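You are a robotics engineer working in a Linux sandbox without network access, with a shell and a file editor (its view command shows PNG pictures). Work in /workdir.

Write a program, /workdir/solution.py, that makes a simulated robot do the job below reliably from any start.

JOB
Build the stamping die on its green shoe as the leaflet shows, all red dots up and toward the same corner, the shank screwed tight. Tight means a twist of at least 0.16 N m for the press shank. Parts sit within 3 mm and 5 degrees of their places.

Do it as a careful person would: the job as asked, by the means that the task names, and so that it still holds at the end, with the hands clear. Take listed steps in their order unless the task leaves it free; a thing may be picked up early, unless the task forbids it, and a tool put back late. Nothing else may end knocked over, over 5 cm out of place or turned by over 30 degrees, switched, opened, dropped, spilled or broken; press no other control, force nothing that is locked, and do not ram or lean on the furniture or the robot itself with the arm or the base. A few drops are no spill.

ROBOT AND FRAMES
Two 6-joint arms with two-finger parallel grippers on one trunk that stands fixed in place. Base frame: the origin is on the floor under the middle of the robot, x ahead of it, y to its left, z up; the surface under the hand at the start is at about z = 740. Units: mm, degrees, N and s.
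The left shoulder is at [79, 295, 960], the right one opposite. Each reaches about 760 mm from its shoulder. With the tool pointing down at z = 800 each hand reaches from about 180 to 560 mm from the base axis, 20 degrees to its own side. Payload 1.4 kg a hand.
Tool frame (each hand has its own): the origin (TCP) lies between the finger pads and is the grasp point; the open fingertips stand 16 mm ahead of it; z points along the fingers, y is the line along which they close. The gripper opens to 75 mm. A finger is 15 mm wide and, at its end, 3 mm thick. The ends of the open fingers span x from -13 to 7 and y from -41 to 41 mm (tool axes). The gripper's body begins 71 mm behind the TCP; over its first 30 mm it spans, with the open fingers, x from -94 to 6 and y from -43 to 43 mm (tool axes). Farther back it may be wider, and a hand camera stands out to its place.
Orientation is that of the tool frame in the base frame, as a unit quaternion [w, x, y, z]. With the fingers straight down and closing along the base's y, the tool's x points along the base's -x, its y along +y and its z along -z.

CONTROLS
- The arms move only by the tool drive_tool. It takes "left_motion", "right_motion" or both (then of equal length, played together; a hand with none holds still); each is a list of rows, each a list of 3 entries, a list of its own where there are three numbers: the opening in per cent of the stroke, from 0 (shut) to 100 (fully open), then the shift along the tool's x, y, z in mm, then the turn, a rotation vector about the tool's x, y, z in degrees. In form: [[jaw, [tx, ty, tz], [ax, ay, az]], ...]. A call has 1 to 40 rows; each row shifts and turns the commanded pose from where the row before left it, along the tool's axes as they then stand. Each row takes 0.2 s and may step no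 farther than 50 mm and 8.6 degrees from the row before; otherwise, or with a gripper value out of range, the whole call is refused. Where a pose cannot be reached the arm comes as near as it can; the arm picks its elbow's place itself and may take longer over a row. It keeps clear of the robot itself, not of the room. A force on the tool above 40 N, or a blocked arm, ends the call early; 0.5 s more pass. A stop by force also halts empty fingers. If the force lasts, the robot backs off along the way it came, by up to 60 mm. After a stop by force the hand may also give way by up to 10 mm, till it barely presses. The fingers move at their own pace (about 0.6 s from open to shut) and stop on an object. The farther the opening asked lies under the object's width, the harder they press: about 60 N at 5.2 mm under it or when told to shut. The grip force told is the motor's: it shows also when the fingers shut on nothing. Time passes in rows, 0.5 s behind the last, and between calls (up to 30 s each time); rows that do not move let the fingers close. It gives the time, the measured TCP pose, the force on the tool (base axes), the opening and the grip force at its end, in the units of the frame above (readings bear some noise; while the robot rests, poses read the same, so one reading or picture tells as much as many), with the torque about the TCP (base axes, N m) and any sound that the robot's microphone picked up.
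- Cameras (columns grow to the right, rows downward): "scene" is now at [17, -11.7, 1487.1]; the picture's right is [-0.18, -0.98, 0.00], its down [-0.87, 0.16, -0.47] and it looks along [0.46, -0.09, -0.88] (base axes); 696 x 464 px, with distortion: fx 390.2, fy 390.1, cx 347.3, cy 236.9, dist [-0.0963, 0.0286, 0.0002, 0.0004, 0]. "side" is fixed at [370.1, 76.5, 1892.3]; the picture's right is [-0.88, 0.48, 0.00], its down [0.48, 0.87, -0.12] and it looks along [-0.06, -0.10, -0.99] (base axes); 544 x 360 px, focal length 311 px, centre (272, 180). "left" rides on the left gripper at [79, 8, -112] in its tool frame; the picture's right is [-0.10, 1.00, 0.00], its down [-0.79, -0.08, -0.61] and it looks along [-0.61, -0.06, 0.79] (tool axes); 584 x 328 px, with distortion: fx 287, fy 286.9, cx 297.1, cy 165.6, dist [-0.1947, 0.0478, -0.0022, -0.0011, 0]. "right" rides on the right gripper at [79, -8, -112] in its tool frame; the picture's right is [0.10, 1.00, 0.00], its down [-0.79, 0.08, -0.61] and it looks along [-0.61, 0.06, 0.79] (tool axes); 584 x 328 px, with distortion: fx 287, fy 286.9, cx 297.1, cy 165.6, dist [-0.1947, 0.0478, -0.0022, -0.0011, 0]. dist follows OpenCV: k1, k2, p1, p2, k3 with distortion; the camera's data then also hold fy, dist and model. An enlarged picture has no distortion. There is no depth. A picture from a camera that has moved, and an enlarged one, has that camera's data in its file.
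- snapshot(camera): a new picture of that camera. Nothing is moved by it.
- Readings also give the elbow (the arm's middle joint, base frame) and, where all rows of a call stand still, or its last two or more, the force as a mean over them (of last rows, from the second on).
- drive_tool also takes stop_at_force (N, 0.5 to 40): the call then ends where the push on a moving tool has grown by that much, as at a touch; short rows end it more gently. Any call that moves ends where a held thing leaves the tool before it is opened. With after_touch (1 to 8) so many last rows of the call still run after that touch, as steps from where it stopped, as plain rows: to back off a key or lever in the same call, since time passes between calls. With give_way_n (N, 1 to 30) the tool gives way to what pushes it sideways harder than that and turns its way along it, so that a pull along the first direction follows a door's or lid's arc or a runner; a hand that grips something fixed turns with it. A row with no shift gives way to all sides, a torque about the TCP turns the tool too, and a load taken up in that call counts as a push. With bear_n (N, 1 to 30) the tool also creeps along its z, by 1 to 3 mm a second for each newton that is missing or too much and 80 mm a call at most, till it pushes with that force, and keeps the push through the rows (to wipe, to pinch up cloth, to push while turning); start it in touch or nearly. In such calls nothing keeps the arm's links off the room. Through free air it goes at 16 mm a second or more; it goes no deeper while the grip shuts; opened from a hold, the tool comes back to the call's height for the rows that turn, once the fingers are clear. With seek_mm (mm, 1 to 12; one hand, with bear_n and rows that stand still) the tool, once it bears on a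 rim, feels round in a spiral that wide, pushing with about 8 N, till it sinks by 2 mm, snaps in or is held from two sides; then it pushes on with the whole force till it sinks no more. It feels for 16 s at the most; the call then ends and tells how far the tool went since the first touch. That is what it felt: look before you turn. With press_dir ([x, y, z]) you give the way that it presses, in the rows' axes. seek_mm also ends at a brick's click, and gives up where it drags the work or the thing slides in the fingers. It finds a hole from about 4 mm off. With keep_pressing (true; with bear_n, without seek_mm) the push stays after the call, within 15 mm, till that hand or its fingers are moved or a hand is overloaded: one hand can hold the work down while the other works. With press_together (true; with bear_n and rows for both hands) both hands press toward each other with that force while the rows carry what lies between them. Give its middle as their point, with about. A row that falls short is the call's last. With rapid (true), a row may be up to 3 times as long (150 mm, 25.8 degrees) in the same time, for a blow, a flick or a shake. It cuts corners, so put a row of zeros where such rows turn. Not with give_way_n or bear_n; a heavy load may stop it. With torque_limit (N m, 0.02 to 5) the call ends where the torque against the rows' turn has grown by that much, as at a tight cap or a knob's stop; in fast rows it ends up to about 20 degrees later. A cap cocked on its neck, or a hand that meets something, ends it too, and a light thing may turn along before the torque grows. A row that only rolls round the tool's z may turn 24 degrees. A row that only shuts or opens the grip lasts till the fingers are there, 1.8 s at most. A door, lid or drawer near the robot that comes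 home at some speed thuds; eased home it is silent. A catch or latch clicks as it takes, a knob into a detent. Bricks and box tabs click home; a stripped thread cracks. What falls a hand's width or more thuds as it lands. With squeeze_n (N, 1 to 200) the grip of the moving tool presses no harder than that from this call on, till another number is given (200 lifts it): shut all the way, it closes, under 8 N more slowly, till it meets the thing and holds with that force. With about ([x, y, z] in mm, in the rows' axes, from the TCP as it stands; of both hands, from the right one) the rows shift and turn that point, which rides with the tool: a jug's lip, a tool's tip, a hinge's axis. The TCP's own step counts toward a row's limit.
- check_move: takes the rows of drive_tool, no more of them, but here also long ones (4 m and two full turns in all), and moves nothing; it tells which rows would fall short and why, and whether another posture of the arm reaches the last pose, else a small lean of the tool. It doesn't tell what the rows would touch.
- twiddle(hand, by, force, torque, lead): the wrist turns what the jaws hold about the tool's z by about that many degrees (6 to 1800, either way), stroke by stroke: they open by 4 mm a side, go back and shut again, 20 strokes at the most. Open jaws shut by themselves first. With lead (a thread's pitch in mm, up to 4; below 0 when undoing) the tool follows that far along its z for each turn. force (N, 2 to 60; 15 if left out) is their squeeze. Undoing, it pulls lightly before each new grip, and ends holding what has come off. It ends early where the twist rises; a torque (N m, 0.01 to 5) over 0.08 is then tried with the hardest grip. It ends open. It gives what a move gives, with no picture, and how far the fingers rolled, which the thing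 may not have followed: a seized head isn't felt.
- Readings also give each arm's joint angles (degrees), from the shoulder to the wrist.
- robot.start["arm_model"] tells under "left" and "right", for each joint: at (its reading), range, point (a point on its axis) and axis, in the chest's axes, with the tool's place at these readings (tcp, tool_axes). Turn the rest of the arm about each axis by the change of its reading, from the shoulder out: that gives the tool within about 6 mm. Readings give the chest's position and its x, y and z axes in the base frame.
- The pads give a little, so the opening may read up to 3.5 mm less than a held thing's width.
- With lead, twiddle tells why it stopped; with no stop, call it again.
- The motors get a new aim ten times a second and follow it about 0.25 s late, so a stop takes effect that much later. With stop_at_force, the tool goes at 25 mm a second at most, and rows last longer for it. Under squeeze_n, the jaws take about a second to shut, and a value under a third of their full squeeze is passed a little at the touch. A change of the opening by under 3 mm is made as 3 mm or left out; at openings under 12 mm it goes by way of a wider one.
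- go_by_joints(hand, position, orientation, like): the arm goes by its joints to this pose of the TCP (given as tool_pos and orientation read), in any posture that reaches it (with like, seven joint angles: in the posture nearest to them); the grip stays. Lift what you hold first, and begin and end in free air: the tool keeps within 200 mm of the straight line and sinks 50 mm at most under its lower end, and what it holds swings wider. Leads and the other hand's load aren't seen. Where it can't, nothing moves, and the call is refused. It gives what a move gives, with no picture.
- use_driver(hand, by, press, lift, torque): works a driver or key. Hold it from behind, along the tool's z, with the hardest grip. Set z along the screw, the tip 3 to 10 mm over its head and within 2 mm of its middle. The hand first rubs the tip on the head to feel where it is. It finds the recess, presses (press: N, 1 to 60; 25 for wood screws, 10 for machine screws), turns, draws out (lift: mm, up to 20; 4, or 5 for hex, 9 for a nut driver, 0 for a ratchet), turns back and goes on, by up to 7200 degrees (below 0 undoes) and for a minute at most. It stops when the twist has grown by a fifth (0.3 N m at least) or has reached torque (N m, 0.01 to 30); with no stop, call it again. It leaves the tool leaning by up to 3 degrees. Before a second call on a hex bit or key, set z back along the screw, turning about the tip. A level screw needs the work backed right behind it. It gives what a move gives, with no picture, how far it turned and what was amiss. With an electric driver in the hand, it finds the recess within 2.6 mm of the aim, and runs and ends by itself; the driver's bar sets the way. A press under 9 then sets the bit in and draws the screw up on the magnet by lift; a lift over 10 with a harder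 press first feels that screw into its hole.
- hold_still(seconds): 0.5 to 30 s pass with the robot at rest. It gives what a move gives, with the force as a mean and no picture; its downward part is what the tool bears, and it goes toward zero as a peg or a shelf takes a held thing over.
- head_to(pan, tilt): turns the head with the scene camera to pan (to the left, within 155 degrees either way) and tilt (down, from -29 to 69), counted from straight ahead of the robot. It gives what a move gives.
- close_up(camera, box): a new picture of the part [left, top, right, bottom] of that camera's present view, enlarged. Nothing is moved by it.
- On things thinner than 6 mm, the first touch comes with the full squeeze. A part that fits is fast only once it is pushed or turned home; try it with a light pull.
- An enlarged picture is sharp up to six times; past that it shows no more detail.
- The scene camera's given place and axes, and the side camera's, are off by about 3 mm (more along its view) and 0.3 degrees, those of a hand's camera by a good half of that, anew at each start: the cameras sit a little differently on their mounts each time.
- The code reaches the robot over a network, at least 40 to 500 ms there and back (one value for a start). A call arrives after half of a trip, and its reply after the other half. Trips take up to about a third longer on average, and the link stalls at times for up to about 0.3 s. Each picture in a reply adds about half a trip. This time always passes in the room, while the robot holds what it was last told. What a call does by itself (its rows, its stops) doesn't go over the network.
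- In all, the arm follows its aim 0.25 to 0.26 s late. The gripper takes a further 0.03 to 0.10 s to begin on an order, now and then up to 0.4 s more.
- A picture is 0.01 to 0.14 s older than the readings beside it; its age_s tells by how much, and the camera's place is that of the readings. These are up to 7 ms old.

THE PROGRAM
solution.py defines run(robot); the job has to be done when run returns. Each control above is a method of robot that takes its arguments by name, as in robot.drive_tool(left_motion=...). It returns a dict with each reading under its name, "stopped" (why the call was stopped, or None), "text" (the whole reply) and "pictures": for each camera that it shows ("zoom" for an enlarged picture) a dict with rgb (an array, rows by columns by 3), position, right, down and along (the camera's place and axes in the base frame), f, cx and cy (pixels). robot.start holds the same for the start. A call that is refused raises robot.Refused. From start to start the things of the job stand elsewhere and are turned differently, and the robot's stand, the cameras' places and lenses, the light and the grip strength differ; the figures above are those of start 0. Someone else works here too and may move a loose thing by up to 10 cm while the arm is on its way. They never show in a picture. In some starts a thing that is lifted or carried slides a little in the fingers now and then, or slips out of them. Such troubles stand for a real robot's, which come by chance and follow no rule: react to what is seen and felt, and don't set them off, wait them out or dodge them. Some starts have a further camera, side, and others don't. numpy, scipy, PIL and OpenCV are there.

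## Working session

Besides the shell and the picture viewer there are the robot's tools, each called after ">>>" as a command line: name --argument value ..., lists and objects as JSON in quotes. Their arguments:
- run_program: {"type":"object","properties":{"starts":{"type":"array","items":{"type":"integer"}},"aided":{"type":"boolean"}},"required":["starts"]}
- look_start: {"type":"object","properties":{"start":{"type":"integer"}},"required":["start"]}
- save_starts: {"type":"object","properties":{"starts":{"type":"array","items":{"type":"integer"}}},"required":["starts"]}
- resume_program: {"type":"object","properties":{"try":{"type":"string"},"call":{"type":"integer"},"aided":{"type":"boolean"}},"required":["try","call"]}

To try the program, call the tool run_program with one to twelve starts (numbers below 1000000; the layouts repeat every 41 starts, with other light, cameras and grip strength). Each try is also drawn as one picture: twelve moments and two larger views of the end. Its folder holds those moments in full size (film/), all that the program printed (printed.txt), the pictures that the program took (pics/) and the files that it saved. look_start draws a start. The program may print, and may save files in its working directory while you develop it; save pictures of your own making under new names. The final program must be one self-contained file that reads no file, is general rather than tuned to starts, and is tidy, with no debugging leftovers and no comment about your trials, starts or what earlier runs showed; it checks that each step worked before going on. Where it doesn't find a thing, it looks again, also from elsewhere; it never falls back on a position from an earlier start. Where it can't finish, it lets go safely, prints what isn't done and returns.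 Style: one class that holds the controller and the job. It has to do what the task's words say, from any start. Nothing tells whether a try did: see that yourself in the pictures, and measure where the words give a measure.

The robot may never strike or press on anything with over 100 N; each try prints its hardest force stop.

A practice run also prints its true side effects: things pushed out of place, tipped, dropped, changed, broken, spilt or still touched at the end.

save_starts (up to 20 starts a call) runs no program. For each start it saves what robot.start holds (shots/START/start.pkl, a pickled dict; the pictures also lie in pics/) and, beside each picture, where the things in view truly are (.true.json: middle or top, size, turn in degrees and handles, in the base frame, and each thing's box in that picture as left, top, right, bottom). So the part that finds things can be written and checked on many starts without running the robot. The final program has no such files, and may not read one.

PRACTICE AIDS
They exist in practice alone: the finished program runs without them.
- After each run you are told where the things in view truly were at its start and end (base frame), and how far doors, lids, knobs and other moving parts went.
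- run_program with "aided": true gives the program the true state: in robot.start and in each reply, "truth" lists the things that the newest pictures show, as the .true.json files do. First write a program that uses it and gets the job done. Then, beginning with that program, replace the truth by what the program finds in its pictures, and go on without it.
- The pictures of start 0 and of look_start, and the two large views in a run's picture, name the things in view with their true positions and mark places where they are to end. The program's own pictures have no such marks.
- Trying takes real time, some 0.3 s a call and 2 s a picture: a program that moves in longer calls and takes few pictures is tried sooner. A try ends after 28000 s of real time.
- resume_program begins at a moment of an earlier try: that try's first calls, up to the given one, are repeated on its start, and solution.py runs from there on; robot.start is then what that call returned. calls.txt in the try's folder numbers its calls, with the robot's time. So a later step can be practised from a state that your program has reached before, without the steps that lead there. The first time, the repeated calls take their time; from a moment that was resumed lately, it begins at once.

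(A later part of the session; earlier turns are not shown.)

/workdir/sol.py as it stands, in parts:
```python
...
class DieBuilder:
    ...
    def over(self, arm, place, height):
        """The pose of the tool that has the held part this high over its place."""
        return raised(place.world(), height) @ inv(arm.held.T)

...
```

View /workdir/v/a.png

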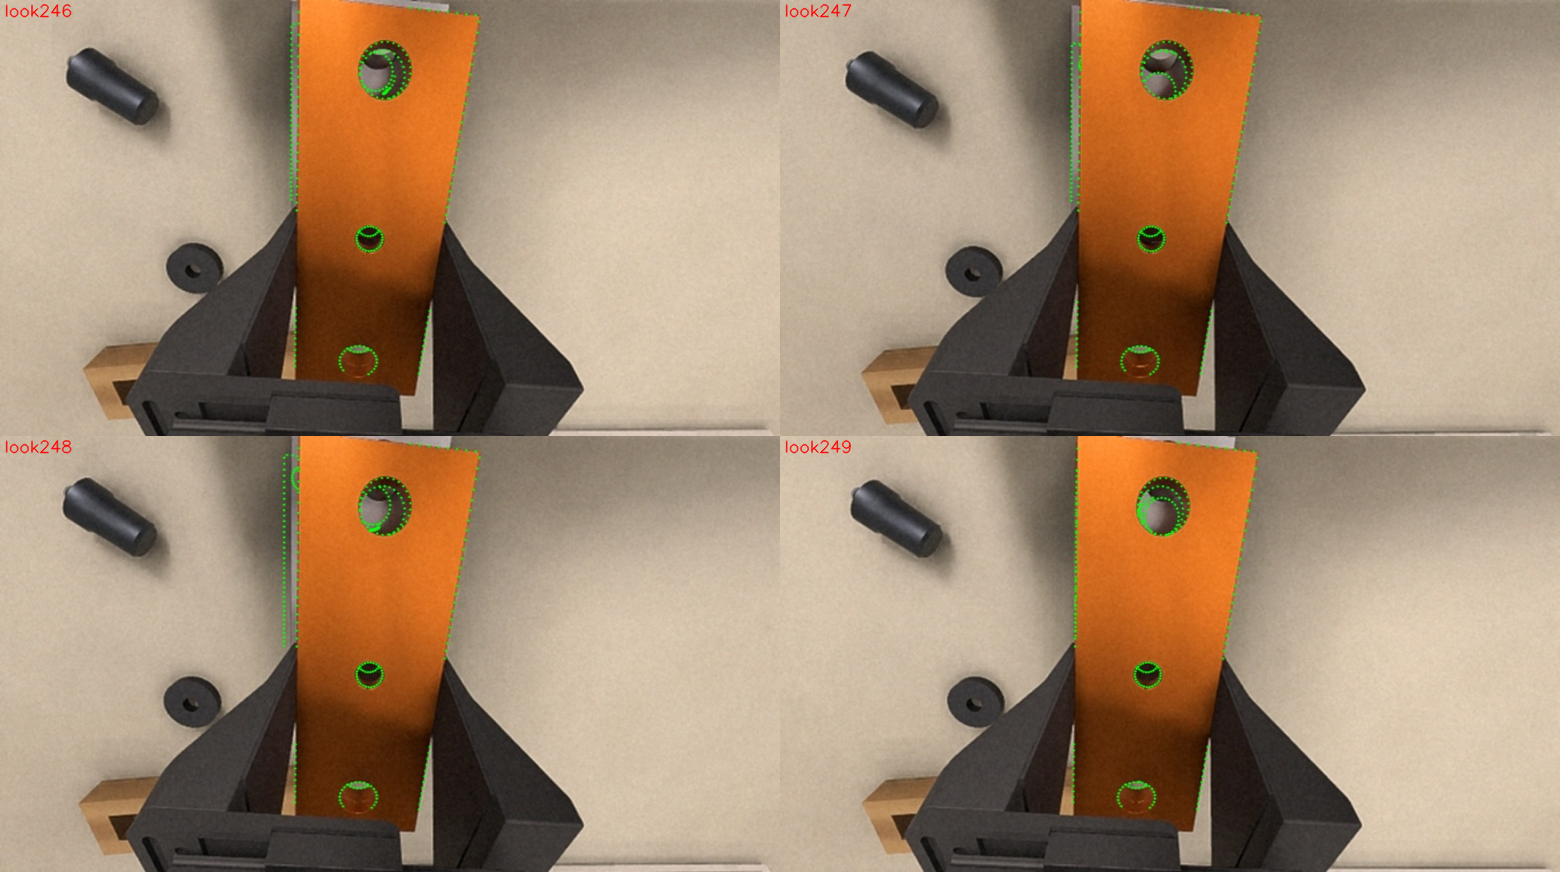

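```bash
cd /workdir && for s in 54 43 53; do echo == $s; python3 lg.py runs/031_start$s | cut -c1-520; done
```

```text
== 54

2.5 #3 recover
46.4 #23 insert 0.7 look 8 insert [0. 0. 0.]FAIL
  52.9 SETBACK the insert isn't where it was
52.9 #25 recover
58.9 #35 insert 1.8 (1.0,0d,z11) (1.4,0d,z11) (1.2,0d,z12) (0.8,0d,z13) W (1.7,1d,z9) (1.6,1d,z15) (0.5,0d,z13) (0.3,1d,z-0) (0.5,2d,z0)
122.1 #70 guide 0.7 (0.7,0d,z13) (1.5,0d,z-0) (0.5,3d,z-1)
153.7 #93 guide 0.6 look 34 guide [0.12 0.12 0.  ]FAIL
 158.1 SETBACK the guide isn't where it was
158.1 #95 recover
163.5 #105 guide 1.0
 183.7 SETBACK the fingers met something at the guide
183.7 #114 recover
188.4 #124 guide 3.0 ((1.7), 'right', ([ 396.7, -258.6, 740. ]))
 209.8 SETBACK the fingers met something at the guide
209.8 #133 recover
214.5 #143 guide 3.7 ((1.7), 'right', ([ 394.9, -245.1, 740. ]))
248.0 #160 guide 0.6 (0.9,3d,z14) (0.6,1d,z11) (0.9,0d,z0) (0.5,1d,z-1)
288.0 #185 pillar 0.2 look 60 pillar [0.64 0.39 0.17]FAIL
 294.6 SETBACK the pillar isn't where it was
294.6 #188 recover (1.6,6d,z-1)
312.0 #200 pillar 0.2  hold 68 pillar 0.82 [0.54 -0.11 -1.10 | -0.09 5.44 0.02] (0.8,0d,z20) W (0.4,1d,z-0) (0.4,1d,z-1)
356.7 #224 pillar 0.2 (0.7,1d,z22) (1.0,1d,z-0) (0.3,0d,z-1)
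392.6 #245 stripper inf ((2.2), 'left', ([333.4, 39.5 , 740. ]))  hold 88 stripper 0.84 [0.06 -0.03 3.03 | -0.02 -0.00 0.10]
436.2 #267 stripper 1.2 (2.5,0d,z82) (1.1,0d,z81) (1.3,1d,z83) (1.5,0d,z86) W (0.8,0d,z1) (0.5,0d,z1)
489.9 #296 spring 0.3 (1.0,0d,z73) (1.0,0d,z76) (0.5,0d,z-1) (0.6,1d,z-1)
530.1 #321 spring 1.0 look 117 spring [0. 0. 0.]FAIL (1.7,1d,z74) (1.1,1d,z73) (0.8,1d,z75) (1.5,2d,z-1) (0.4,1d,z5)
 576.7 SETBACK the spring isn't down in its place
576.7 #350 recover
583.2 #360 spring 0.3 (2.0,1d,z4) (2.0,1d,z4) W (1.5,0d,z4) W (1.6,0d,z4) W (1.8,0d,z4) W (1.7,1d,z4) W (2.2,2d,z3) W (2.3,0d,z3) W
 676.5 SETBACK the spring doesn't go down
676.5 #395 recover (1.9,5d,z5)
695.7 #409 spring 0.3 look 142 spring [0.62 0.48 0.07]FAIL  hold 143 spring 0.73 [-1.73 0.05 2.99 | -0.61 -4.23 0.05] (0.7,2d,z2) (0.8,2d,z2)
717.9 #421 punch plate inf ((3.7), 'left', ([244.9, 53.9, 740. ]))
763.0 #445 punch plate 3.3 ((1.1), 'right', ([274.6, 50.8, 740. ]))
797.8 #463 punch plate 0.6
 808.4 SETBACK the arm can't get there
808.4 #466 recover
817.5 #476 punch plate 2.3
 850.2 SETBACK the punch plate slipped out of the fingers
850.2 #490 recover W
859.0 #501 punch plate 0.8 W (1.9,1d,z44) (1.1,0d,z41) (2.1,0d,z44) (1.1,1d,z43) (0.8,1d,z2) (0.6,0d,z1)
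907.9 #530 round punch 1.2 (0.6,1d,z50) (0.4,0d,z-0) (0.3,0d,z2)
943.3 #551 square punch 3.5 ((3.0), 'right', ([ 529.8, -329.2, 740. ])) (0.9,0d,z52) W (3.6,2d,z49) (1.8,1d,z50) (0.8,0d,z52) W (3.4,1d,z49) (1.0,0d,z52) (0.8,0d,z52) (0.6,0d,z1) (0.3,1d,z0)
1011.1 #592 top plate 7.3 ((1.1), 'left', ([377.5, 87.3, 740. ]))
1051.2 #615 top plate 0.7
1082.2 SETBACK the top plate slipped out of the fingers
1082.2 #631 recover
1089.4 #642 top plate 2.7 (1.2,0d,z32) (1.0,0d,z29) (1.0,0d,z31) (0.6,1d,z-1) (0.8,1d,z2)
1135.5 #667 shank 3.5 ((4.0), 'right', ([ 553.2, -473.9, 754.9 ])) (2.9,0d,z9) (1.3,0d,z10) (1.6,1d,z11) (1.0,0d,z10) (1.0,1d,z-0) (0.3,1d,z-1)
1179.7 #698 stroke 1.6 180.0 6.9 (0.3,1d,z7) (0.6,1d,z6) (0.3,179d,z5) (0.4,179d,z5) (0.7,179d,z4) (1.0,179d,z3) (0.9,179d,z2) (0.9,180d,z2) (0.8,179d,z1) (1.0,178d,z0) (0.5,169d,z-0) (0.3,8d,z-0) (0.2,1d,z-0)
1403.7 #805 (1.0,2d,z-0) (0.8,1d,z-0) (0.7,1d,z-0) (0.8,1d,z-0) (0.6,1d,z-0) (0.0,1d,z-1)
1432.7 #827 (0.3,2d,z-0) (0.7,1d,z0) (0.7,1d,z-0) (0.6,1d,z-0) (0.5,1d,z0) (0.1,1d,z-1)
1463.4 #847 (0.4,2d,z-0)
1468.8 #849 recover
1477.4 real 1668.95

== 43

1.5 #3 recover
10.3 #14 insert 0.7 (0.6,1d,z14) (0.6,1d,z-0) (0.7,0d,z-0)
56.9 #46 guide 0.7 (1.0,0d,z13) (0.9,0d,z13) (0.4,1d,z-0) (0.1,1d,z-1)
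85.0 #71 guide 0.5 (1.8,1d,z14) (1.0,0d,z13) (0.9,0d,z13) (1.0,1d,z-0) (0.3,0d,z-1)
112.8 #96 pillar 0.2 (0.8,0d,z20) (0.2,1d,z1) (0.5,0d,z1)
146.3 #117 pillar 0.2 (1.6,0d,z22) (0.6,0d,z20) (1.5,1d,z0) (0.5,1d,z-0)
176.8 #142 stripper inf ((2.2), 'left', ([264.6, 95.8 , 740. ]))
 201.5 SETBACK the arm can't get there
201.5 #156 recover
208.5 #166 stripper inf ((3.4), 'left', ([262.7, 93.3, 740. ]))
 219.9 SETBACK the arm can't get there
219.9 #169 recover
227.2 #179 stripper inf ((5.1), 'right', ([276.9, 95.9, 740. ])) W
254.4 #196 stripper 1.2 (1.2,0d,z84) (0.1,0d,z82) (0.6,0d,z1) (0.6,1d,z1)
286.5 #219 spring 0.3 (1.4,0d,z75) (0.6,0d,z74) (0.5,0d,z-0) (0.5,1d,z4)
 316.0 SETBACK the spring isn't down in its place
316.0 #242 recover
322.5 #252 spring 0.4 (0.7,0d,z3) (0.7,1d,z3) W (1.5,1d,z3) W (0.8,0d,z3) W (1.3,0d,z3) W (1.0,1d,z3) W (1.1,1d,z3) W (1.0,0d,z3) W
 396.9 SETBACK the spring doesn't go down
396.9 #284 recover (1.9,4d,z5)
409.1 #298 spring 0.3 look 106 spring [0.82 0.5  0.03]FAIL
 421.1 SETBACK the spring isn't where it was
421.1 #303 recover W (2.0,5d,z5)
435.0 #315 spring 0.3 (1.6,4d,z4) (1.0,1d,z2) (0.8,4d,z2)
450.5 #329 spring 0.3 (1.0,0d,z75) (0.5,0d,z75) (1.4,0d,z-1) (1.0,4d,z1)
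481.3 #352 punch plate inf ((1.1), 'left', ([327.9, 127.6 , 740. ]))
509.4 #370 punch plate 0.6 (0.1,1d,z44) (0.3,1d,z0) (0.3,1d,z1)
544.3 #394 round punch 1.2 (1.8,1d,z53) (0.2,1d,z51) (0.7,1d,z1) (0.0,0d,z2)
574.6 #421 square punch 3.5 ((2.8), 'right', ([ 504.4 , -473.2, 740. ])) (1.1,0d,z53) (0.3,0d,z52) (0.5,1d,z-0) (0.4,2d,z1)
603.7 #444 top plate 0.4 (1.4,1d,z31) (0.9,0d,z30) (1.0,0d,z-1) (0.5,0d,z0)
632.1 #471 shank 3.5 ((4.2), 'right', ([ 528.5, -464.3, 754.9 ])) (0.6,0d,z10) (0.6,0d,z-1) (0.4,1d,z-1)
663.2 #497 stroke 1.3 180.0 0.2 (0.7,0d,z9) (0.1,0d,z6) (0.3,180d,z6) (0.6,180d,z5) (0.7,179d,z4) (0.7,179d,z3) (0.6,180d,z3) (0.7,179d,z2) (0.4,180d,z1) (0.7,180d,z0) (1.2,170d,z-0) (0.2,9d,z-0) (0.2,0d,z-0)
841.9 #592 (0.7,1d,z-0) (0.6,1d,z-0) (0.8,1d,z0) (0.8,1d,z0) (0.7,1d,z0) (0.6,0d,z0)
862.0 #612 (1.0,0d,z0)
865.0 #614 recover
 869.3 real 1072.97

== 53

1.5 #3 recover
9.9 #14 insert 0.7 (0.5,1d,z11) (0.4,1d,z0) (0.3,0d,z0)
54.0 #39 guide 0.6 (0.8,0d,z14) (0.5,0d,z1) (0.5,2d,z-1)
80.1 #60 guide 1.1 (1.0,1d,z12) (2.0,1d,z13) (1.1,0d,z12) (0.9,0d,z13) W (2.2,1d,z7) (2.1,1d,z7) (1.6,1d,z7) W (1.2,0d,z8) W (1.5,1d,z8) (0.7,1d,z13) (0.2,1d,z8) W (2.1,1d,z-2) (0.3,1d,z-1)
152.5 #111 pillar 0.2 W  hold 52 pillar 0.60 [0.40 0.01 -0.64 | 0.09 -0.08 -0.00] (2.0,0d,z21)  hold 54 pillar 0.56 [-0.03 -0.13 0.09 | 0.07 0.09 0.00] (0.6,0d,z19) W  hold 55 pillar 0.55 [-0.23 0.16 -0.14 | -0.07 -0.09 -0.00] (1.1,1d,z17)  hold 56 pillar 0.59 [0.24 -0.16 0.13 | 0.11 0.07 0.00] (2.2,0d,z20) (2.4,1d,z20) (0.5,0d,z21) W  hold 59 pillar 0.60 [-0.46 0.00 -0.16 | 0.00 -0.15 0.00] (1.5,0d,z2) (0.8,1d,z-3)
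211.1 #151 pillar 0.3 (1.4,0d,z22) (0.7,0d,z21) (1.0,0d,z0) (0.1,0d,z-1)
239.7 #174 stripper inf ((2.2), 'left', ([334.8, 84.1, 740. ]))
279.3 #196 stripper 1.2 (0.3,0d,z83) (0.6,1d,z0) (0.7,0d,z1)
319.1 #223 spring 0.3 (1.7,0d,z73) (1.1,0d,z74) (1.6,0d,z76) (1.0,0d,z74) (1.1,1d,z-1) (0.6,4d,z3)
353.3 #254 spring 2.0 (1.9,0d,z75) (0.7,0d,z74) (0.8,1d,z-0) (0.4,1d,z0)
385.0 #284 punch plate inf ((1.1), 'left', ([405.9, 26.9, 740. ]))
416.8 #304 punch plate 0.5
 438.0 SETBACK the punch plate slipped out of the fingers
438.0 #313 recover
447.6 #324 punch plate 1.7 (1.8,0d,z44) (0.5,1d,z43) W (3.0,1d,z39) (1.3,0d,z43) (1.2,0d,z43) (2.2,1d,z43) (1.2,0d,z44) (0.3,0d,z0) (0.0,1d,z1)
499.8 #363 round punch 1.2 (1.2,0d,z53) (0.3,0d,z51) (1.0,0d,z1) (0.3,1d,z2)
532.7 #391 square punch 0.7 (2.2,1d,z52) (0.5,1d,z49) (0.8,1d,z0) (0.7,0d,z1)
559.5 #414 top plate inf ((3.3), 'left', ([439.3, -13.6, 740. ]))
593.6 #437 top plate 0.4 (1.5,0d,z30) (1.1,0d,z30) (0.4,0d,z29) (0.8,1d,z-1) (0.2,0d,z0)
634.9 #467 shank inf ((5.0), 'right', ([ 463.7, -355.3, 754.9 ]))
661.8 #489 shank 3.2 ((3.8), 'right', ([ 451.5, -367.5, 754.9 ]))
 676.1 SETBACK the shank slipped out of the fingers
676.1 #499 recover
680.5 #510 shank 3.1 ((3.5), 'right', ([ 441.2, -352.7 , 754.9 ]))
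 695.7 SETBACK the fingers missed the shank
695.7 #523 recover
700.8 #534 shank 3.8 ((3.8), 'right', ([ 444.9, -366.3, 754.9 ]))
 719.9 SETBACK the shank slipped out of the fingers
719.9 #546 recover
727.1 #557 shank 3.0 ((3.8), 'right', ([ 374.8, -490.0, 754.9 ])) (0.1,0d,z8) W (0.4,1d,z1) (0.1,0d,z0)
770.1 #584 stroke 1.3 180.0 0.0
 791.1 SETBACK the shank slipped out of the fingers
791.1 #598 recover look 227 shank [0.31 0.31 0.88]FAIL
801.4 #611 shank 3.4 ((3.8), 'right', ([ 380.8, -428.9, 754.9 ])) (1.0,0d,z10) (0.7,0d,z-1) (0.7,1d,z-1)
830.5 #634 stroke 1.5 165.0 0.0 (1.5,1d,z9) (1.1,0d,z9) (0.8,0d,z10) (0.1,1d,z6) (0.6,165d,z5) (0.7,165d,z5) (1.0,164d,z3) (0.9,165d,z3) (0.7,164d,z3) (1.1,165d,z1) (0.8,164d,z1) (0.7,163d,z1) (0.5,164d,z0) (0.6,112d,z-1) (0.3,7d,z-0) (0.3,0d,z0)
1015.5 #742 (0.1,2d,z0) (0.6,1d,z-0) (0.7,1d,z0) (0.5,1d,z-0) (0.2,0d,z0)
1035.0 #765 (0.6,0d,z0)
1038.4 #767 recover
1044.4 real 1241.82
```

```bash
cd /workdir && for s in 42 45 52 57; do echo == $s; python3 lg.py runs/031_start$s | cut -c1-420; done
```

```text
== 42

1.5 #3 recover
9.7 #14 insert inf ((1.3), 'right', ([ 395.7 , -147.6, 740. ]))
47.2 #35 insert 0.9 (1.3,1d,z11) (1.0,0d,z14) (0.3,0d,z13) (0.7,0d,z-0) (0.1,1d,z-0)
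78.9 #60 guide 1.0  hold 27 guide 0.82 [-0.51 -0.19 0.76 | 0.13 -3.55 -0.02] (1.3,0d,z15) (0.2,0d,z13) (0.7,0d,z8) (0.7,0d,z8) W (0.6,1d,z-1) (0.6,1d,z-1)
117.4 #88 guide 1.1 (1.1,2d,z14) (0.3,1d,z13) (0.9,0d,z-1) (0.4,2d,z-1)
145.0 #115 pillar 0.2  hold 51 pillar 0.61 [0.94 0.53 0.42 | -0.38 0.77 0.00] (1.1,0d,z19) (1.1,0d,z20) (1.9,0d,z23) (0.9,0d,z20) W (0.2,1d,z1) (0.3,0d,z1)
185.7 #148 pillar 0.8 (1.0,1d,z23) (0.8,1d,z0) (0.8,1d,z1)
217.4 #171 stripper inf ((3.2), 'right', ([419.2 , 57.4, 740. ]))
247.0 #188 stripper 2.3 (0.2,0d,z85) (0.1,0d,z1) (0.1,0d,z0)
280.1 #211 spring 1.4 (0.3,1d,z75) (2.1,1d,z-0) (0.7,1d,z1)
310.8 #237 spring 4.7 ((6.2), 'right', ([ 552.5, -255.7 , 740. ])) (0.6,0d,z76) (2.0,0d,z1) (0.3,1d,z1)
340.0 #258 punch plate inf ((2.9), 'left', ([417.6, 82.8, 740. ]))
377.0 #284 punch plate 2.3 (0.2,0d,z44) (1.3,0d,z0) (0.8,1d,z2)
416.1 #311 round punch 1.3 (1.3,1d,z50) (2.0,1d,z51) (0.7,1d,z52) W (2.6,1d,z49) (2.8,1d,z52) (1.3,1d,z51) (0.7,0d,z52) W (3.3,1d,z49) (1.2,1d,z54) (1.1,1d,z51) (2.0,0d,z49) (1.9,0d,z54) W (2.0,2d,z49) (3.3,1d,z52) (1.3,1d,z50) (1.9,1d,z54) (1.2,1d,z52) (0.0,0d,z-1) (0.3,1d,z1)
501.9 #371 square punch 1.6 (1.5,1d,z51) (1.2,0d,z52) (1.0,0d,z52) W (1.9,2d,z46) (0.5,1d,z2) (0.2,0d,z-0)
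540.0 #398 top plate inf ((3.4), 'right', ([-64.9, 37.5 , 0. ]))
557.5 #408 top plate 3.0 ((3.8), 'left', ([461.2 , 25.8, 740. ])) (1.7,0d,z32) (1.3,1d,z28) (0.7,0d,z31) W (1.0,0d,z-0) (0.1,0d,z-1)
596.6 #440 shank 3.4 ((4.3), 'right', ([ 535.3, -279.2, 754.9 ])) (0.9,0d,z10) (1.1,1d,z0) (0.7,1d,z-1)
624.9 #461 stroke 2.4 135.0 22.5 (1.6,0d,z10) (0.7,0d,z10) (0.3,1d,z6) (0.5,134d,z6) (0.5,134d,z6) (0.4,134d,z4) (0.5,134d,z4) (0.2,134d,z4) (0.4,134d,z3) (0.8,135d,z2) (0.6,135d,z1) (0.6,134d,z1) (0.5,135d,z0) (0.4,135d,z-0) (0.6,81d,z-0) (0.4,5d,z1) (0.3,0d,z-0)
840.7 #598 (0.5,1d,z0) (1.4,2d,z-1) (0.4,1d,z-1) (0.5,1d,z-0)
858.1 #614 (0.8,1d,z-0)
862.5 #616 recover
 867.8 real 1113.78

== 45

1.6 #3 recover
10.5 #14 insert 0.7 (1.4,1d,z13) (0.4,1d,z13) (0.2,1d,z0) (0.3,1d,z0)
58.5 #41 guide 0.6 (0.9,0d,z13) (0.7,1d,z-1) (0.4,2d,z-1)
83.2 #62 guide 0.9 (0.4,1d,z13) (1.7,1d,z10) (1.6,0d,z13) (1.0,0d,z13) (0.4,1d,z-0) (0.6,1d,z-1)
116.2 #91 pillar 0.5 (1.8,0d,z21) (1.4,0d,z19) (0.9,0d,z22) (0.6,1d,z1) (0.1,0d,z0)
146.8 #118 pillar 0.7 (0.6,1d,z23) (0.3,0d,z0) (0.2,1d,z0)
184.3 #145 stripper 1.2 (2.0,0d,z85) (1.6,0d,z82) (1.2,0d,z82) (0.5,0d,z84) (0.2,0d,z0) (0.1,0d,z1)
218.6 #172 spring 0.3 (0.8,1d,z75) (0.8,0d,z-0) (0.7,1d,z2)
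250.3 #195 spring 0.5 (0.7,0d,z77) (0.2,0d,z-0) (0.9,3d,z3)
278.3 #220 punch plate 0.5 W W (0.8,0d,z41) (0.6,1d,z1) (0.3,0d,z0)
311.2 #241 round punch 2.3 (1.2,1d,z53) (1.3,0d,z52) (1.5,0d,z50) (1.1,0d,z54) (0.7,1d,z-0) (0.8,0d,z1)
344.1 #268 square punch inf ((6.8), 'right', ([ 442. , -461.5, 740. ])) ((8.8), 'right', ([-55. , 95.2, 0. ]))
372.8 #290 square punch 0.7 (0.7,0d,z51) (0.8,1d,z-0) (0.3,1d,z-2)
402.2 #311 top plate 3.0 ((2.5), 'right', ([463.3, -33.7, 740. ]))  hold 135 top plate 0.93 [3.43 0.05 4.57 | -0.37 -0.30 -0.29] (1.1,0d,z33) (1.8,1d,z31) (0.4,0d,z30) (1.0,0d,z-0) (0.1,1d,z-0)
436.2 #336 shank inf ((2.0), 'right', ([-20. , 34.6, 0. ]))
454.1 #346 shank inf ((4.3), 'right', ([ 548.4, -374.5, 754.9 ])) look 147 shank [0. 0. 0.]FAIL
478.0 #363 shank 3.5 ((3.9), 'right', ([ 553.8, -317.3, 754.9 ])) (3.4,0d,z9) (1.9,0d,z9) (1.5,0d,z12) (0.8,0d,z10) W (1.5,1d,z-0) (1.0,0d,z0)
524.0 #392 stroke 1.4 180.0 0.3 (0.8,1d,z11) (0.5,1d,z7) (3.0,179d,z7) (3.4,179d,z7) (0.6,179d,z5) (0.3,179d,z4) (0.1,178d,z3) (0.1,179d,z2) (0.1,178d,z2) (0.2,178d,z1) (0.3,173d,z-0) (0.2,8d,z-0) (0.5,0d,z-0)
703.5 #491 (0.4,2d,z0) (0.8,1d,z-0) (0.4,0d,z-0) (0.1,1d,z-1)
727.5 #511 (1.1,0d,z0)
729.9 #513 recover
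 734.3 real 863.78

== 52

1.6 #3 recover
10.1 #14 insert 1.1 (1.2,1d,z13) (1.7,0d,z13) (1.0,0d,z11) (1.4,0d,z12) W (1.0,1d,z0) (0.6,0d,z-0)
67.5 #53 guide 0.7 (0.5,0d,z12) (0.6,2d,z-1) (0.2,1d,z-1)
92.5 #76 guide 1.6 (0.1,1d,z13) (1.6,1d,z13) (2.0,0d,z12) (0.8,0d,z13) W (0.9,0d,z0) (0.5,0d,z-0)
128.1 #104 pillar 0.3 (0.3,1d,z20) (1.9,0d,z1) (1.4,0d,z-1)
159.7 #129 pillar 0.7 W (1.6,1d,z21) (2.0,0d,z20) (0.5,0d,z20) (1.3,0d,z0) (0.2,0d,z1)
196.3 #154 stripper 2.6 (0.5,1d,z83) W (0.3,0d,z1) (0.2,0d,z1)
237.0 #181 spring 0.3 (2.3,1d,z77) (1.6,0d,z73) (1.7,1d,z76) (0.8,0d,z75) (0.3,1d,z-1) (0.9,4d,z0)
270.0 #210 spring 0.3 W (0.7,1d,z76) (1.5,0d,z70) (1.6,0d,z74) (0.5,0d,z75) W (0.9,1d,z-1) (0.8,4d,z3)
318.2 #240 punch plate 3.3 ((1.1), 'left', ([414.8, 19.1, 740. ]))
353.7 #262 punch plate 0.5 (2.0,0d,z45) (1.5,1d,z41) (0.4,0d,z42) (0.4,1d,z1) (0.3,0d,z0)
395.9 #292 round punch 2.7 (1.8,0d,z52) (1.1,1d,z51) (1.2,0d,z51) (0.7,0d,z53) W (4.0,1d,z49) (0.8,0d,z51) (0.5,1d,z-0) (0.3,0d,z3)
449.2 #330 square punch 0.7 (1.5,0d,z54) (1.5,1d,z50) (0.8,0d,z51) (1.2,2d,z1) (0.5,1d,z-2)
482.3 #355 top plate inf ((4.5), 'right', ([-95.2, 55. , 0. ]))
502.7 #365 top plate 3.5 ((2.8), 'left', ([411.4 , 36.9, 740. ])) (1.5,0d,z33) (0.5,0d,z30) (1.1,1d,z-0) (0.1,0d,z-0)
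531.7 #388 shank inf ((6.5), 'right', ([ 463.7, -355.3, 754.9 ])) ((4.8), 'right', ([-20. , 34.6, 0. ]))
556.8 #407 shank 3.2 ((3.9), 'right', ([ 480.9, -361.0, 754.9 ])) (1.6,1d,z9) (0.4,0d,z9) (0.7,1d,z0) (0.5,0d,z0)
586.8 #432 stroke 1.3 180.0 0.2 (0.2,0d,z10) (0.7,0d,z5) (0.9,180d,z4) (1.0,180d,z4) (0.7,180d,z4) (0.5,179d,z3) (0.8,179d,z2) (0.8,180d,z2) (0.8,180d,z1) (0.4,180d,z0) (0.6,168d,z-0) (0.3,6d,z-0) (0.2,1d,z-0)
770.3 #539 (1.7,1d,z0) (0.6,2d,z-0) (0.9,1d,z-0) (1.1,1d,z-0) (1.0,1d,z-0) (0.5,1d,z0)
792.4 #559 (0.8,0d,z0)
795.4 #561 recover
 800.2 real 931.41

== 57

2.6 #3 recover
11.2 #14 insert 0.8 (1.8,1d,z16) (1.1,0d,z10) (1.6,0d,z12) (2.1,0d,z16) (1.0,0d,z-0) (0.6,1d,z0)
70.1 #45 guide 0.7 (1.0,0d,z17) (0.8,0d,z12) (1.1,0d,z0) (0.4,2d,z-1)
106.4 #68 guide 2.2 (1.2,1d,z14) (2.2,0d,z10) (1.9,0d,z16) (1.1,0d,z11) (0.3,0d,z-0) (0.7,1d,z-1)
150.1 #102 pillar 0.3 (0.4,0d,z23) W (2.6,1d,z18) (2.0,0d,z21) (1.6,0d,z19) (0.8,0d,z22) (0.6,0d,z0) (0.6,0d,z0)
204.1 #133 pillar 0.2 (1.2,0d,z20) (0.4,0d,z22) (0.5,1d,z0) (0.4,0d,z-0)
238.8 #158 stripper 1.9 (1.4,0d,z85) (0.1,0d,z83) (0.1,0d,z1) (0.4,0d,z1)
278.4 #181 spring 0.5 (0.4,1d,z74) (1.6,1d,z-0) (0.4,1d,z-1)
315.8 #202 spring 0.7 (1.2,0d,z77) (0.2,0d,z74) W (1.4,1d,z0) (0.3,2d,z-0)
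361.1 #228 punch plate inf ((1.1), 'left', ([382.1, 43.0, 740. ]))
409.9 #252 punch plate 0.6 (1.0,0d,z43) (1.1,1d,z45) (1.3,0d,z44) (0.8,0d,z41) W (0.5,0d,z1) (0.4,0d,z0)
467.2 #285 round punch 1.8 (1.9,1d,z49) (1.9,0d,z52) (0.8,1d,z53) (0.4,1d,z0) (0.1,0d,z1)
510.2 #315 square punch 1.2 (2.2,1d,z54) (1.0,1d,z53) (1.0,1d,z0) (0.3,1d,z-1)
548.5 #340 top plate 5.4 ((0.7), 'left', ([417.1, 78.7, 740. ]))
584.0 #358 top plate 0.4 (2.5,0d,z35) (2.7,0d,z32) (2.0,1d,z32) (1.2,1d,z27) (0.5,1d,z-0) (0.4,1d,z1)
635.8 #391 shank inf ((5.2), 'right', ([ 452.9, -227.4, 754.9 ]))
677.6 #411 shank 3.0 ((3.9), 'right', ([ 441.9, -224.2 , 754.9 ]))  hold 178 shank 0.58 [-0.01 0.21 -0.05 | -0.06 -0.05 0.08] (2.3,0d,z10)  hold 179 shank 0.56 [0.00 -0.00 -0.00 | -0.01 0.06 0.01] (1.3,0d,z10)  hold 180 shank 0.57 [-0.06 -0.07 -0.00 | 0.04 -0.11 -0.05] (1.6,0d,z10)  hold 181 shank 0.59 [0.08 0.15 -0.02 | -0.12 0.02 0.15] (0.7,0d,z10)  hold 182 shank 0.57 [-0.26 -0.47 0.14 | 0.22 -0.23 -0.27] (0.9,1d,
728.7 #443 stroke 2.4 135.0 22.9 (0.3,0d,z12) (0.5,0d,z6) (0.3,133d,z6) (0.3,133d,z6) (0.6,135d,z5) (0.9,135d,z4) (0.6,135d,z4) (0.8,135d,z3) (0.9,135d,z3) (0.6,134d,z2) (0.6,135d,z1) (0.4,134d,z1) (0.8,135d,z0) (1.0,79d,z-0) (0.6,16d,z1) (0.2,0d,z0)
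983.2 #578 (0.6,3d,z-0) (1.2,2d,z-1) (1.3,1d,z-1) (1.0,1d,z-1) (0.9,1d,z-1) (0.4,1d,z2)
1013.8 #598 (0.2,1d,z0)
1018.3 #600 recover
1023.7 real 1215.29
```

```bash
cd /workdir && python3 lg.py runs/031_start53 661 802 150 | grep -v seek
```

```text
 661.8 . r 6 miss [-0.9 1.2 -3.0 | -0.0 0.0 -0.0] F [1.0, 0.0, 0.2] Tz -0.0 gap 32.50 0.00 
 661.8 look 194 shank [0.79 0.79 0.9 ] f 500 rel [-0.45 3.57 1.25 | 0.55 -0.07 0.37] 
 661.8 MARK shank 489
 661.8 plan shank 3.27 (np.float64(3.8542383566699536), 'right', array([ 451.59, -367.52, 754.9 ])) None
 667.6 . r 17 miss [0.2 -0.3 0.8 | -0.4 0.1 -0.3] F [-2.5, 1.5, -0.7] Tz -0.0 gap 75.00 0.10 
 667.6 look 195 shank [0.74 0.74 0.84] f 690 rel [-0.51 0.83 0.19 | -0.04 -0.14 0.13] 
 669.2 . r 4 miss [1.4 -0.2 -0.1 | 0.2 0.2 0.3] F [-0.7, 0.0, 0.6] Tz -0.0 gap 37.10 0.00 
 669.2 look 196 shank [0.77 0.77 0.75] f 652 rel [0.24 0.17 -0.07 | 0.24 -0.11 -0.03] 
 671.4 . r 6 miss [-0.9 -0.2 1.0 | -0.1 -0.1 -0.1] F [-1.5, 1.0, 1.3] Tz -0.0 gap 37.10 0.00 
 671.4 look 197 shank [0.75 0.75 0.36] f 525 rel [0.34 -0.07 -0.40 | -0.08 0.07 -0.04] 
 672.5 . r 1 miss [-0.7 -0.1 1.0 | -0.1 -0.1 -0.1] F [-1.4, 0.5, 1.7] Tz -0.0 gap 25.40 60.10 
 674.5 . r 7 miss [-1.8 -1.0 -5.1 | -0.3 -0.1 0.1] F [-0.2, 0.7, -2.1] Tz -0.0 gap 25.40 60.10 
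 674.5 hold 198 shank 0.83 [0.12 0.15 0.13 | 0.02 -0.19 -0.03]
 676.1 . r 23 miss [34.3 83.4 33.8 | 90.7 29.2 -41.7] F [0.3, 0.4, -0.2] Tz -0.1 gap 0.00 46.60 stopped in row 4 (right hand): the held thing left the
 676.1 SETBACK the shank slipped out of the fingers
 676.1 MARK recover 499
 677.1 . r 1 miss [0.0 0.1 -0.1 | 0.0 0.0 0.0] F [0.1, 0.5, 0.5] Tz 0.0 gap 32.00 0.00 
 680.5 . r 14 miss [0.9 2.1 0.3 | -0.1 -0.3 0.0] F [-0.2, 0.5, -0.1] Tz 0.0 gap 32.00 0.10 
 680.5 MARK shank 510
 680.5 plan shank 3.19 (np.float64(3.5107584198052404), 'right', array([ 441.28, -352.7 , 754.9 ])) None
 687.9 . r 15 miss [-0.7 -4.5 -2.1 | -0.1 0.4 -0.0] F [-0.2, 0.0, 1.1] Tz -0.0 gap 74.90 0.00 
 687.9 look 199 shank [0.82 0.82 0.83] f 606 rel [-1.07 -2.78 0.02 | 0.11 -0.39 0.14] 
 689.5 . r 4 miss [-1.7 0.9 0.3 | -0.3 0.1 0.2] F [-0.1, -0.3, 0.3] Tz 0.0 gap 36.90 0.10 
 689.5 look 200 shank [0.8 0.8 0.8] f 659 rel [0.57 -0.46 1.79 | 0.28 0.02 -0.06] 
 690.5 . r 1 miss [0.0 -1.1 -1.2 | 0.2 -0.2 0.0] F [-1.5, 2.0, 0.9] Tz 0.0 gap 36.90 0.10 
 690.5 look 201 shank [0.82 0.82 0.81] f 676 rel [-0.12 0.26 -0.90 | 0.00 0.11 0.02] 
 692.5 . r 6 miss [1.4 2.2 1.7 | 0.3 -0.1 -0.0] F [-1.0, 1.2, 0.8] Tz 0.0 gap 36.90 0.10 
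 692.5 look 202 shank [0.77 0.77 0.5 ] f 567 rel [0.34 -0.11 0.90 | 0.21 -0.05 -0.02] 
 693.6 . r 1 miss [0.7 0.6 -0.7 | -0.2 -0.0 -0.1] F [-0.7, 0.8, 0.1] Tz -0.0 gap 36.90 0.00 
 693.6 look 203 shank [0.79 0.79 0.55] f 558 rel [0.36 -0.06 -0.21 | -0.01 -0.05 -0.02] 
 694.5 . r 1 miss [-0.4 -0.8 -0.7 | 0.1 0.5 -0.1] F [-2.0, 0.6, 0.0] Tz 0.0 gap 36.90 0.00 
 694.5 look 204 shank [0.78 0.78 0.59] f 563 rel [-0.54 0.15 -1.44 | -0.21 -0.04 0.04] 
 695.7 . r 1 miss [-1.5 -0.2 -0.9 | 0.3 0.5 -0.3] F [0.5, -0.8, -0.5] Tz -0.0 gap 31.10 59.80 
 695.7 SETBACK the fingers missed the shank
 695.7 MARK recover 523
 697.0 . r 1 miss [-1.1 -0.5 -0.7 | 0.1 0.3 -0.1] F [-0.4, 0.2, -0.1] Tz -0.0 gap 32.10 0.00 
 700.8 . r 16 miss [-0.4 0.9 0.6 | 0.2 -0.5 0.1] F [0.4, -1.2, 1.4] Tz -0.0 gap 32.10 0.10 
 700.8 MARK shank 534
 700.8 plan shank 3.81 (np.float64(3.8143839358708895), 'right', array([ 444.93, -366.39, 754.9 ])) None
 710.4 . r 29 miss [-3.2 -3.4 -1.8 | -0.5 0.7 0.1] F [-1.4, 1.1, 0.3] Tz 0.0 gap 74.80 0.00 
 710.4 look 205 shank [0.72 0.72 0.88] f 515 rel [0.57 2.70 2.73 | 0.04 -0.08 -0.02] 
 712.0 . r 4 miss [0.4 0.6 -1.3 | 0.2 0.0 -0.1] F [-0.3, 0.7, 0.6] Tz -0.0 gap 36.80 0.10 
 712.0 look 206 shank [0.75 0.75 0.93] f 590 rel [-0.51 0.39 -0.18 | -0.16 -0.18 -0.08] 
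 714.2 . r 6 miss [0.5 1.4 0.2 | 0.4 -0.2 -0.1] F [-0.2, -1.0, 0.1] Tz 0.0 gap 36.80 0.00 
 714.2 look 207 shank [0.77 0.77 0.92] f 676 rel [0.05 0.18 -0.38 | -0.02 -0.00 -0.01] 
 715.1 . r 1 miss [0.4 0.2 -0.3 | -0.1 -0.2 -0.2] F [-2.0, 1.9, 0.7] Tz 0.0 gap 36.80 0.10 
 715.1 look 208 shank [0.75 0.75 0.92] f 692 rel [-0.46 0.03 -0.78 | 0.11 -0.07 -0.02] 
 716.3 . r 1 miss [0.7 0.4 -0.2 | 0.0 -0.3 -0.1] F [0.8, 0.5, 0.8] Tz -0.0 gap 25.40 59.90 
 718.2 . r 7 miss [0.1 -1.3 -1.9 | -0.4 0.1 0.0] F [-0.1, 0.0, -2.1] Tz -0.0 gap 25.40 60.30 
 718.2 hold 209 shank 0.70 [0.10 -0.02 0.31 | 0.35 0.06 0.45]
 719.9 . r 22 miss [23.6 78.4 66.6 | 90.1 -8.8 -8.9] F [-0.2, -0.6, -0.9] Tz 0.0 gap 0.00 46.00 stopped in row 5 (right hand): the held thing left the
 719.9 SETBACK the shank slipped out of the fingers
 719.9 MARK recover 546
 720.9 . r 1 miss [0.1 -0.1 -0.3 | 0.1 -0.1 -0.0] F [-0.3, -0.1, 1.4] Tz 0.0 gap 32.00 0.10 
 727.1 . r 28 miss [0.3 0.1 0.5 | -0.1 -0.1 0.5] F [-0.2, -1.1, 0.0] Tz 0.0 gap 32.00 0.00 
 727.1 MARK shank 557
 727.1 plan shank 3.08 (np.float64(3.8498216326145385), 'right', array([ 374.88, -490.01, 754.9 ])) None
 737.5 . r 29 miss [-0.3 -3.3 1.6 | 0.1 -0.2 -0.7] F [-0.3, -0.2, 0.6] Tz 0.0 gap 74.80 0.10 
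 737.5 look 210 shank [0.72 0.72 0.83] f 619 rel [-1.13 2.57 1.91 | 0.97 -0.07 -0.04] 
 739.0 . r 4 miss [0.4 0.3 -1.5 | -0.1 0.3 0.0] F [1.0, -0.7, -0.8] Tz -0.0 gap 36.70 0.10 
 739.0 look 211 shank [0.71 0.71 0.77] f 627 rel [0.42 0.73 -1.62 | 0.20 0.00 0.04] 
 741.2 . r 6 miss [-0.6 -0.1 1.9 | -0.1 0.5 -0.1] F [0.1, 0.1, 7.2] Tz -0.1 gap 36.70 0.10 
 741.2 look 212 shank [0.75 0.75 0.38] f 524 rel [-0.14 -0.02 0.23 | -0.31 0.24 0.03] 
 742.1 . r 1 miss [0.4 -0.9 1.7 | -0.2 0.1 0.6] F [1.3, 0.5, 9.0] Tz -0.3 gap 36.70 0.00 
 742.1 look 213 shank [0.77 0.77 0.43] f 528 rel [-0.20 0.51 0.93 | 0.07 0.06 0.00] 
 743.1 . r 1 miss [0.1 -0.2 1.4 | -0.3 0.3 0.5] F [-0.2, -0.6, 10.6] Tz -0.2 gap 36.70 0.00 
 743.1 look 214 shank [0.77 0.77 0.42] f 528 rel [-0.38 -0.04 0.29 | -0.04 0.03 -0.05] 
 744.0 . r 1 miss [0.1 0.0 1.2 | -0.1 0.5 0.4] F [-0.8, 0.4, 11.2] Tz 0.0 gap 36.70 0.10 
 745.0 . r 1 miss [-0.9 0.1 1.3 | -0.1 0.6 0.1] F [1.1, 1.0, 10.1] Tz -0.0 gap 25.50 60.00 
 747.0 . r 7 miss [0.1 1.7 -9.1 | 1.2 -1.8 -0.9] F [1.1, 0.0, -1.7] Tz -0.0 gap 25.50 60.40 
 747.0 hold 215 shank 0.80 [0.18 0.34 0.13 | -0.13 -0.27 0.16]
 753.9 . r 29 miss [-4.0 -0.4 1.2 | -1.1 1.0 0.0] F [-0.3, -0.1, -0.8] Tz 0.0 gap 25.50 59.40 
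 753.9 hold 216 shank 0.68 [-0.01 -0.01 0.12 | 0.07 -0.12 -0.08]
 755.1 . r 2 miss [0.9 -0.8 -0.1 | 0.0 0.2 0.1] F [-0.6, 1.3, -1.3] Tz 0.0 gap 25.50 59.70 
 755.1 hold 217 shank 0.77 [0.03 -0.10 -0.13 | 0.00 -0.06 -0.00]
 755.1 look 217 rest [0.9 0.9 0.98] f 450 rel [-6.18 -0.80 -0.47 | -0.11 0.08 -0.05] 
 756.8 . r 4 miss [-0.1 -1.1 -1.0 | 0.0 -0.1 -0.1] F [1.3, -2.5, -3.2] Tz -0.0 gap 25.50 60.00 
 756.8 hold 218 shank 0.69 [0.01 0.07 -0.07 | 0.01 -0.00 -0.01]
 756.8 look 218 rest [0.81 0.81 0.69] f 509 rel [0.07 0.90 -0.86 | 0.15 0.15 -0.01] 
 756.8 error [-0.1 -0.1 8.2 | 0.2 0.0 -0.1]
 758.4 . r 4 miss [1.1 -0.1 1.8 | -0.0 -0.1 -0.1] F [-0.3, -0.3, -0.7] Tz 0.0 gap 25.50 59.70 
 765.4 . r 32 miss [2.0 1.9 0.7 | 0.0 -0.1 -0.3] F [-1.4, 0.7, -1.3] Tz 0.0 gap 25.50 60.00 
 766.6 . r 3 miss [2.1 0.7 3.0 | -0.1 -0.1 -0.3] F [-0.1, 1.0, -1.6] Tz -0.0 gap 25.50 59.80 
 766.6 hold 219 shank 0.72 [-0.11 -0.01 0.02 | 0.00 -0.16 -0.00]
 766.6 look 219 rest [0.79 0.79 0.65] f 512 rel [-2.00 -0.92 0.73 | -0.03 -0.09 -0.07] 
 766.6 error [0.3 -0.2 0.8 | 0.0 -0.3 -0.4]
 768.3 . r 1 miss [2.6 0.5 2.8 | -0.1 -0.1 -0.3] F [-0.3, 0.7, -0.4] Tz -0.0 gap 32.50 0.10 
 770.1 . r 6 miss [-1.8 1.1 -1.8 | 0.1 0.0 0.0] F [0.1, -0.1, -0.5] Tz 0.0 gap 32.50 0.00 
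 770.1 look 220 shank [0.73 0.72 0.82] f 510 rel [-0.42 -0.21 -0.19 | -0.12 -0.06 0.05] 
 770.1 error [0.0 0.1 0.4 | 0.3 0.1 0.0]
 770.1 MARK stroke 584
 770.1 plan stroke 1.37 180.00 0.08
 778.1 . r 34 miss [1.2 1.8 3.1 | 0.8 -1.0 0.6] F [-3.1, 0.7, -0.9] Tz 0.0 gap 74.90 0.00 
 778.1 look 221 shank [0.7 0.65 0.82] f 465 rel [0.01 -0.23 0.85 | -0.01 -0.15 -0.01] 
 779.9 . r 5 miss [0.2 -1.6 -1.8 | -0.1 0.2 -0.1] F [-1.4, 0.0, -0.2] Tz 0.0 gap 36.90 0.00 
 779.9 look 222 shank [0.75 0.71 0.78] f 420 rel [0.21 0.12 0.24 | -0.04 -0.09 0.02] 
 782.2 . r 6 miss [1.1 -0.7 3.0 | -0.2 0.1 -0.0] F [0.2, 1.1, 0.0] Tz 0.0 gap 36.90 0.00 
 782.2 look 223 shank [0.73 0.71 0.76] f 351 rel [0.03 -0.33 0.25 | 0.05 0.05 -0.04] 
 783.3 . r 1 miss [-1.3 -0.7 -2.4 | -0.0 -0.1 -0.1] F [1.2, -0.6, -0.3] Tz -0.0 gap 36.90 0.00 
 783.3 look 224 shank [0.73 0.71 0.74] f 334 rel [0.85 1.42 -0.16 | 0.00 0.02 0.11] 
 784.3 . r 1 miss [0.5 0.1 0.0 | -0.2 -0.1 -0.0] F [2.0, -1.8, -1.0] Tz -0.0 gap 36.90 0.00 
 784.3 look 225 shank [0.71 0.69 0.74] f 343 rel [-0.36 0.13 -0.38 | 0.20 0.05 -0.06] 
 785.5 . r 1 miss [0.2 0.1 -0.2 | -0.2 -0.1 -0.0] F [-0.1, 0.2, -0.3] Tz -0.0 gap 26.00 60.40 
 787.5 . r 7 miss [-0.2 0.8 -1.7 | 0.2 0.2 -0.0] F [-0.7, -0.5, -2.6] Tz 0.0 gap 26.00 60.10 
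 787.5 hold 226 shank 0.72 [0.25 0.24 0.11 | 0.14 0.28 -0.00]
 791.1 . r 40 miss [36.6 -235.4 35.6 | -0.1 0.5 -178.2] F [-0.1, -0.7, -0.6] Tz -0.0 gap 0.00 46.00 stopped in row 14 (right hand): the held thing lef
 791.1 SETBACK the shank slipped out of the fingers
 791.1 MARK recover 598
 792.3 . r 1 miss [0.1 -0.1 -0.1 | -0.0 -0.0 0.0] F [0.6, -0.1, -0.2] Tz 0.0 gap 32.00 0.00 
 795.5 . r 13 miss [-0.4 0.3 0.8 | 0.0 0.3 0.0] F [0.3, -1.4, 0.0] Tz -0.1 gap 32.00 0.00 
 801.4 . r 18 miss [2.5 -0.4 4.1 | 0.0 -0.4 -0.4] F [1.5, -1.3, -0.2] Tz 0.0 gap 74.60 0.00 
 801.4 look 227 shank [0.31 0.31 0.88] f 446 rel [0.13 -0.34 -0.20 | -0.07 -0.02 -0.00] FAILED
 801.4 MARK shank 611
 801.4 plan shank 3.44 (np.float64(3.8547401825055436), 'right', array([ 380.81, -428.96, 754.9 ])) None
```

```bash
cd /workdir && R=runs/031_start53; ls $R/over*; grep "seek" $R/log.txt | awk '$1>600'; python3 - <<'E'
import cv2,numpy as np
R='/workdir/runs/031_start53/'
import glob,re
fs=sorted(glob.glob(R+'over*.png'),key=lambda f:int(re.findall(r'over(\d+)',f)[0]))[-4:]
ims=[cv2.imread(f)[350:900,1000:1800] for f in fs]
cv2.imwrite('/workdir/v/a.png',np.vstack([np.hstack(ims[:2]),np.hstack(ims[2:])]))
E
```

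```text
runs/031_start53/over14.png
runs/031_start53/over324.png
runs/031_start53/over510.png
runs/031_start53/over534.png
runs/031_start53/over557.png
runs/031_start53/over609.png
 680.5 seek shank 0.62 [ 444.26 -380.65  753.75]
 727.1 seek rest 0.91 [ 427.28 -537.99  745.  ]
 727.1 seek shank 0.71 [ 381.45 -448.11  753.75]
 801.4 seek shank 0.75 [ 380.64 -419.11  753.75]
```

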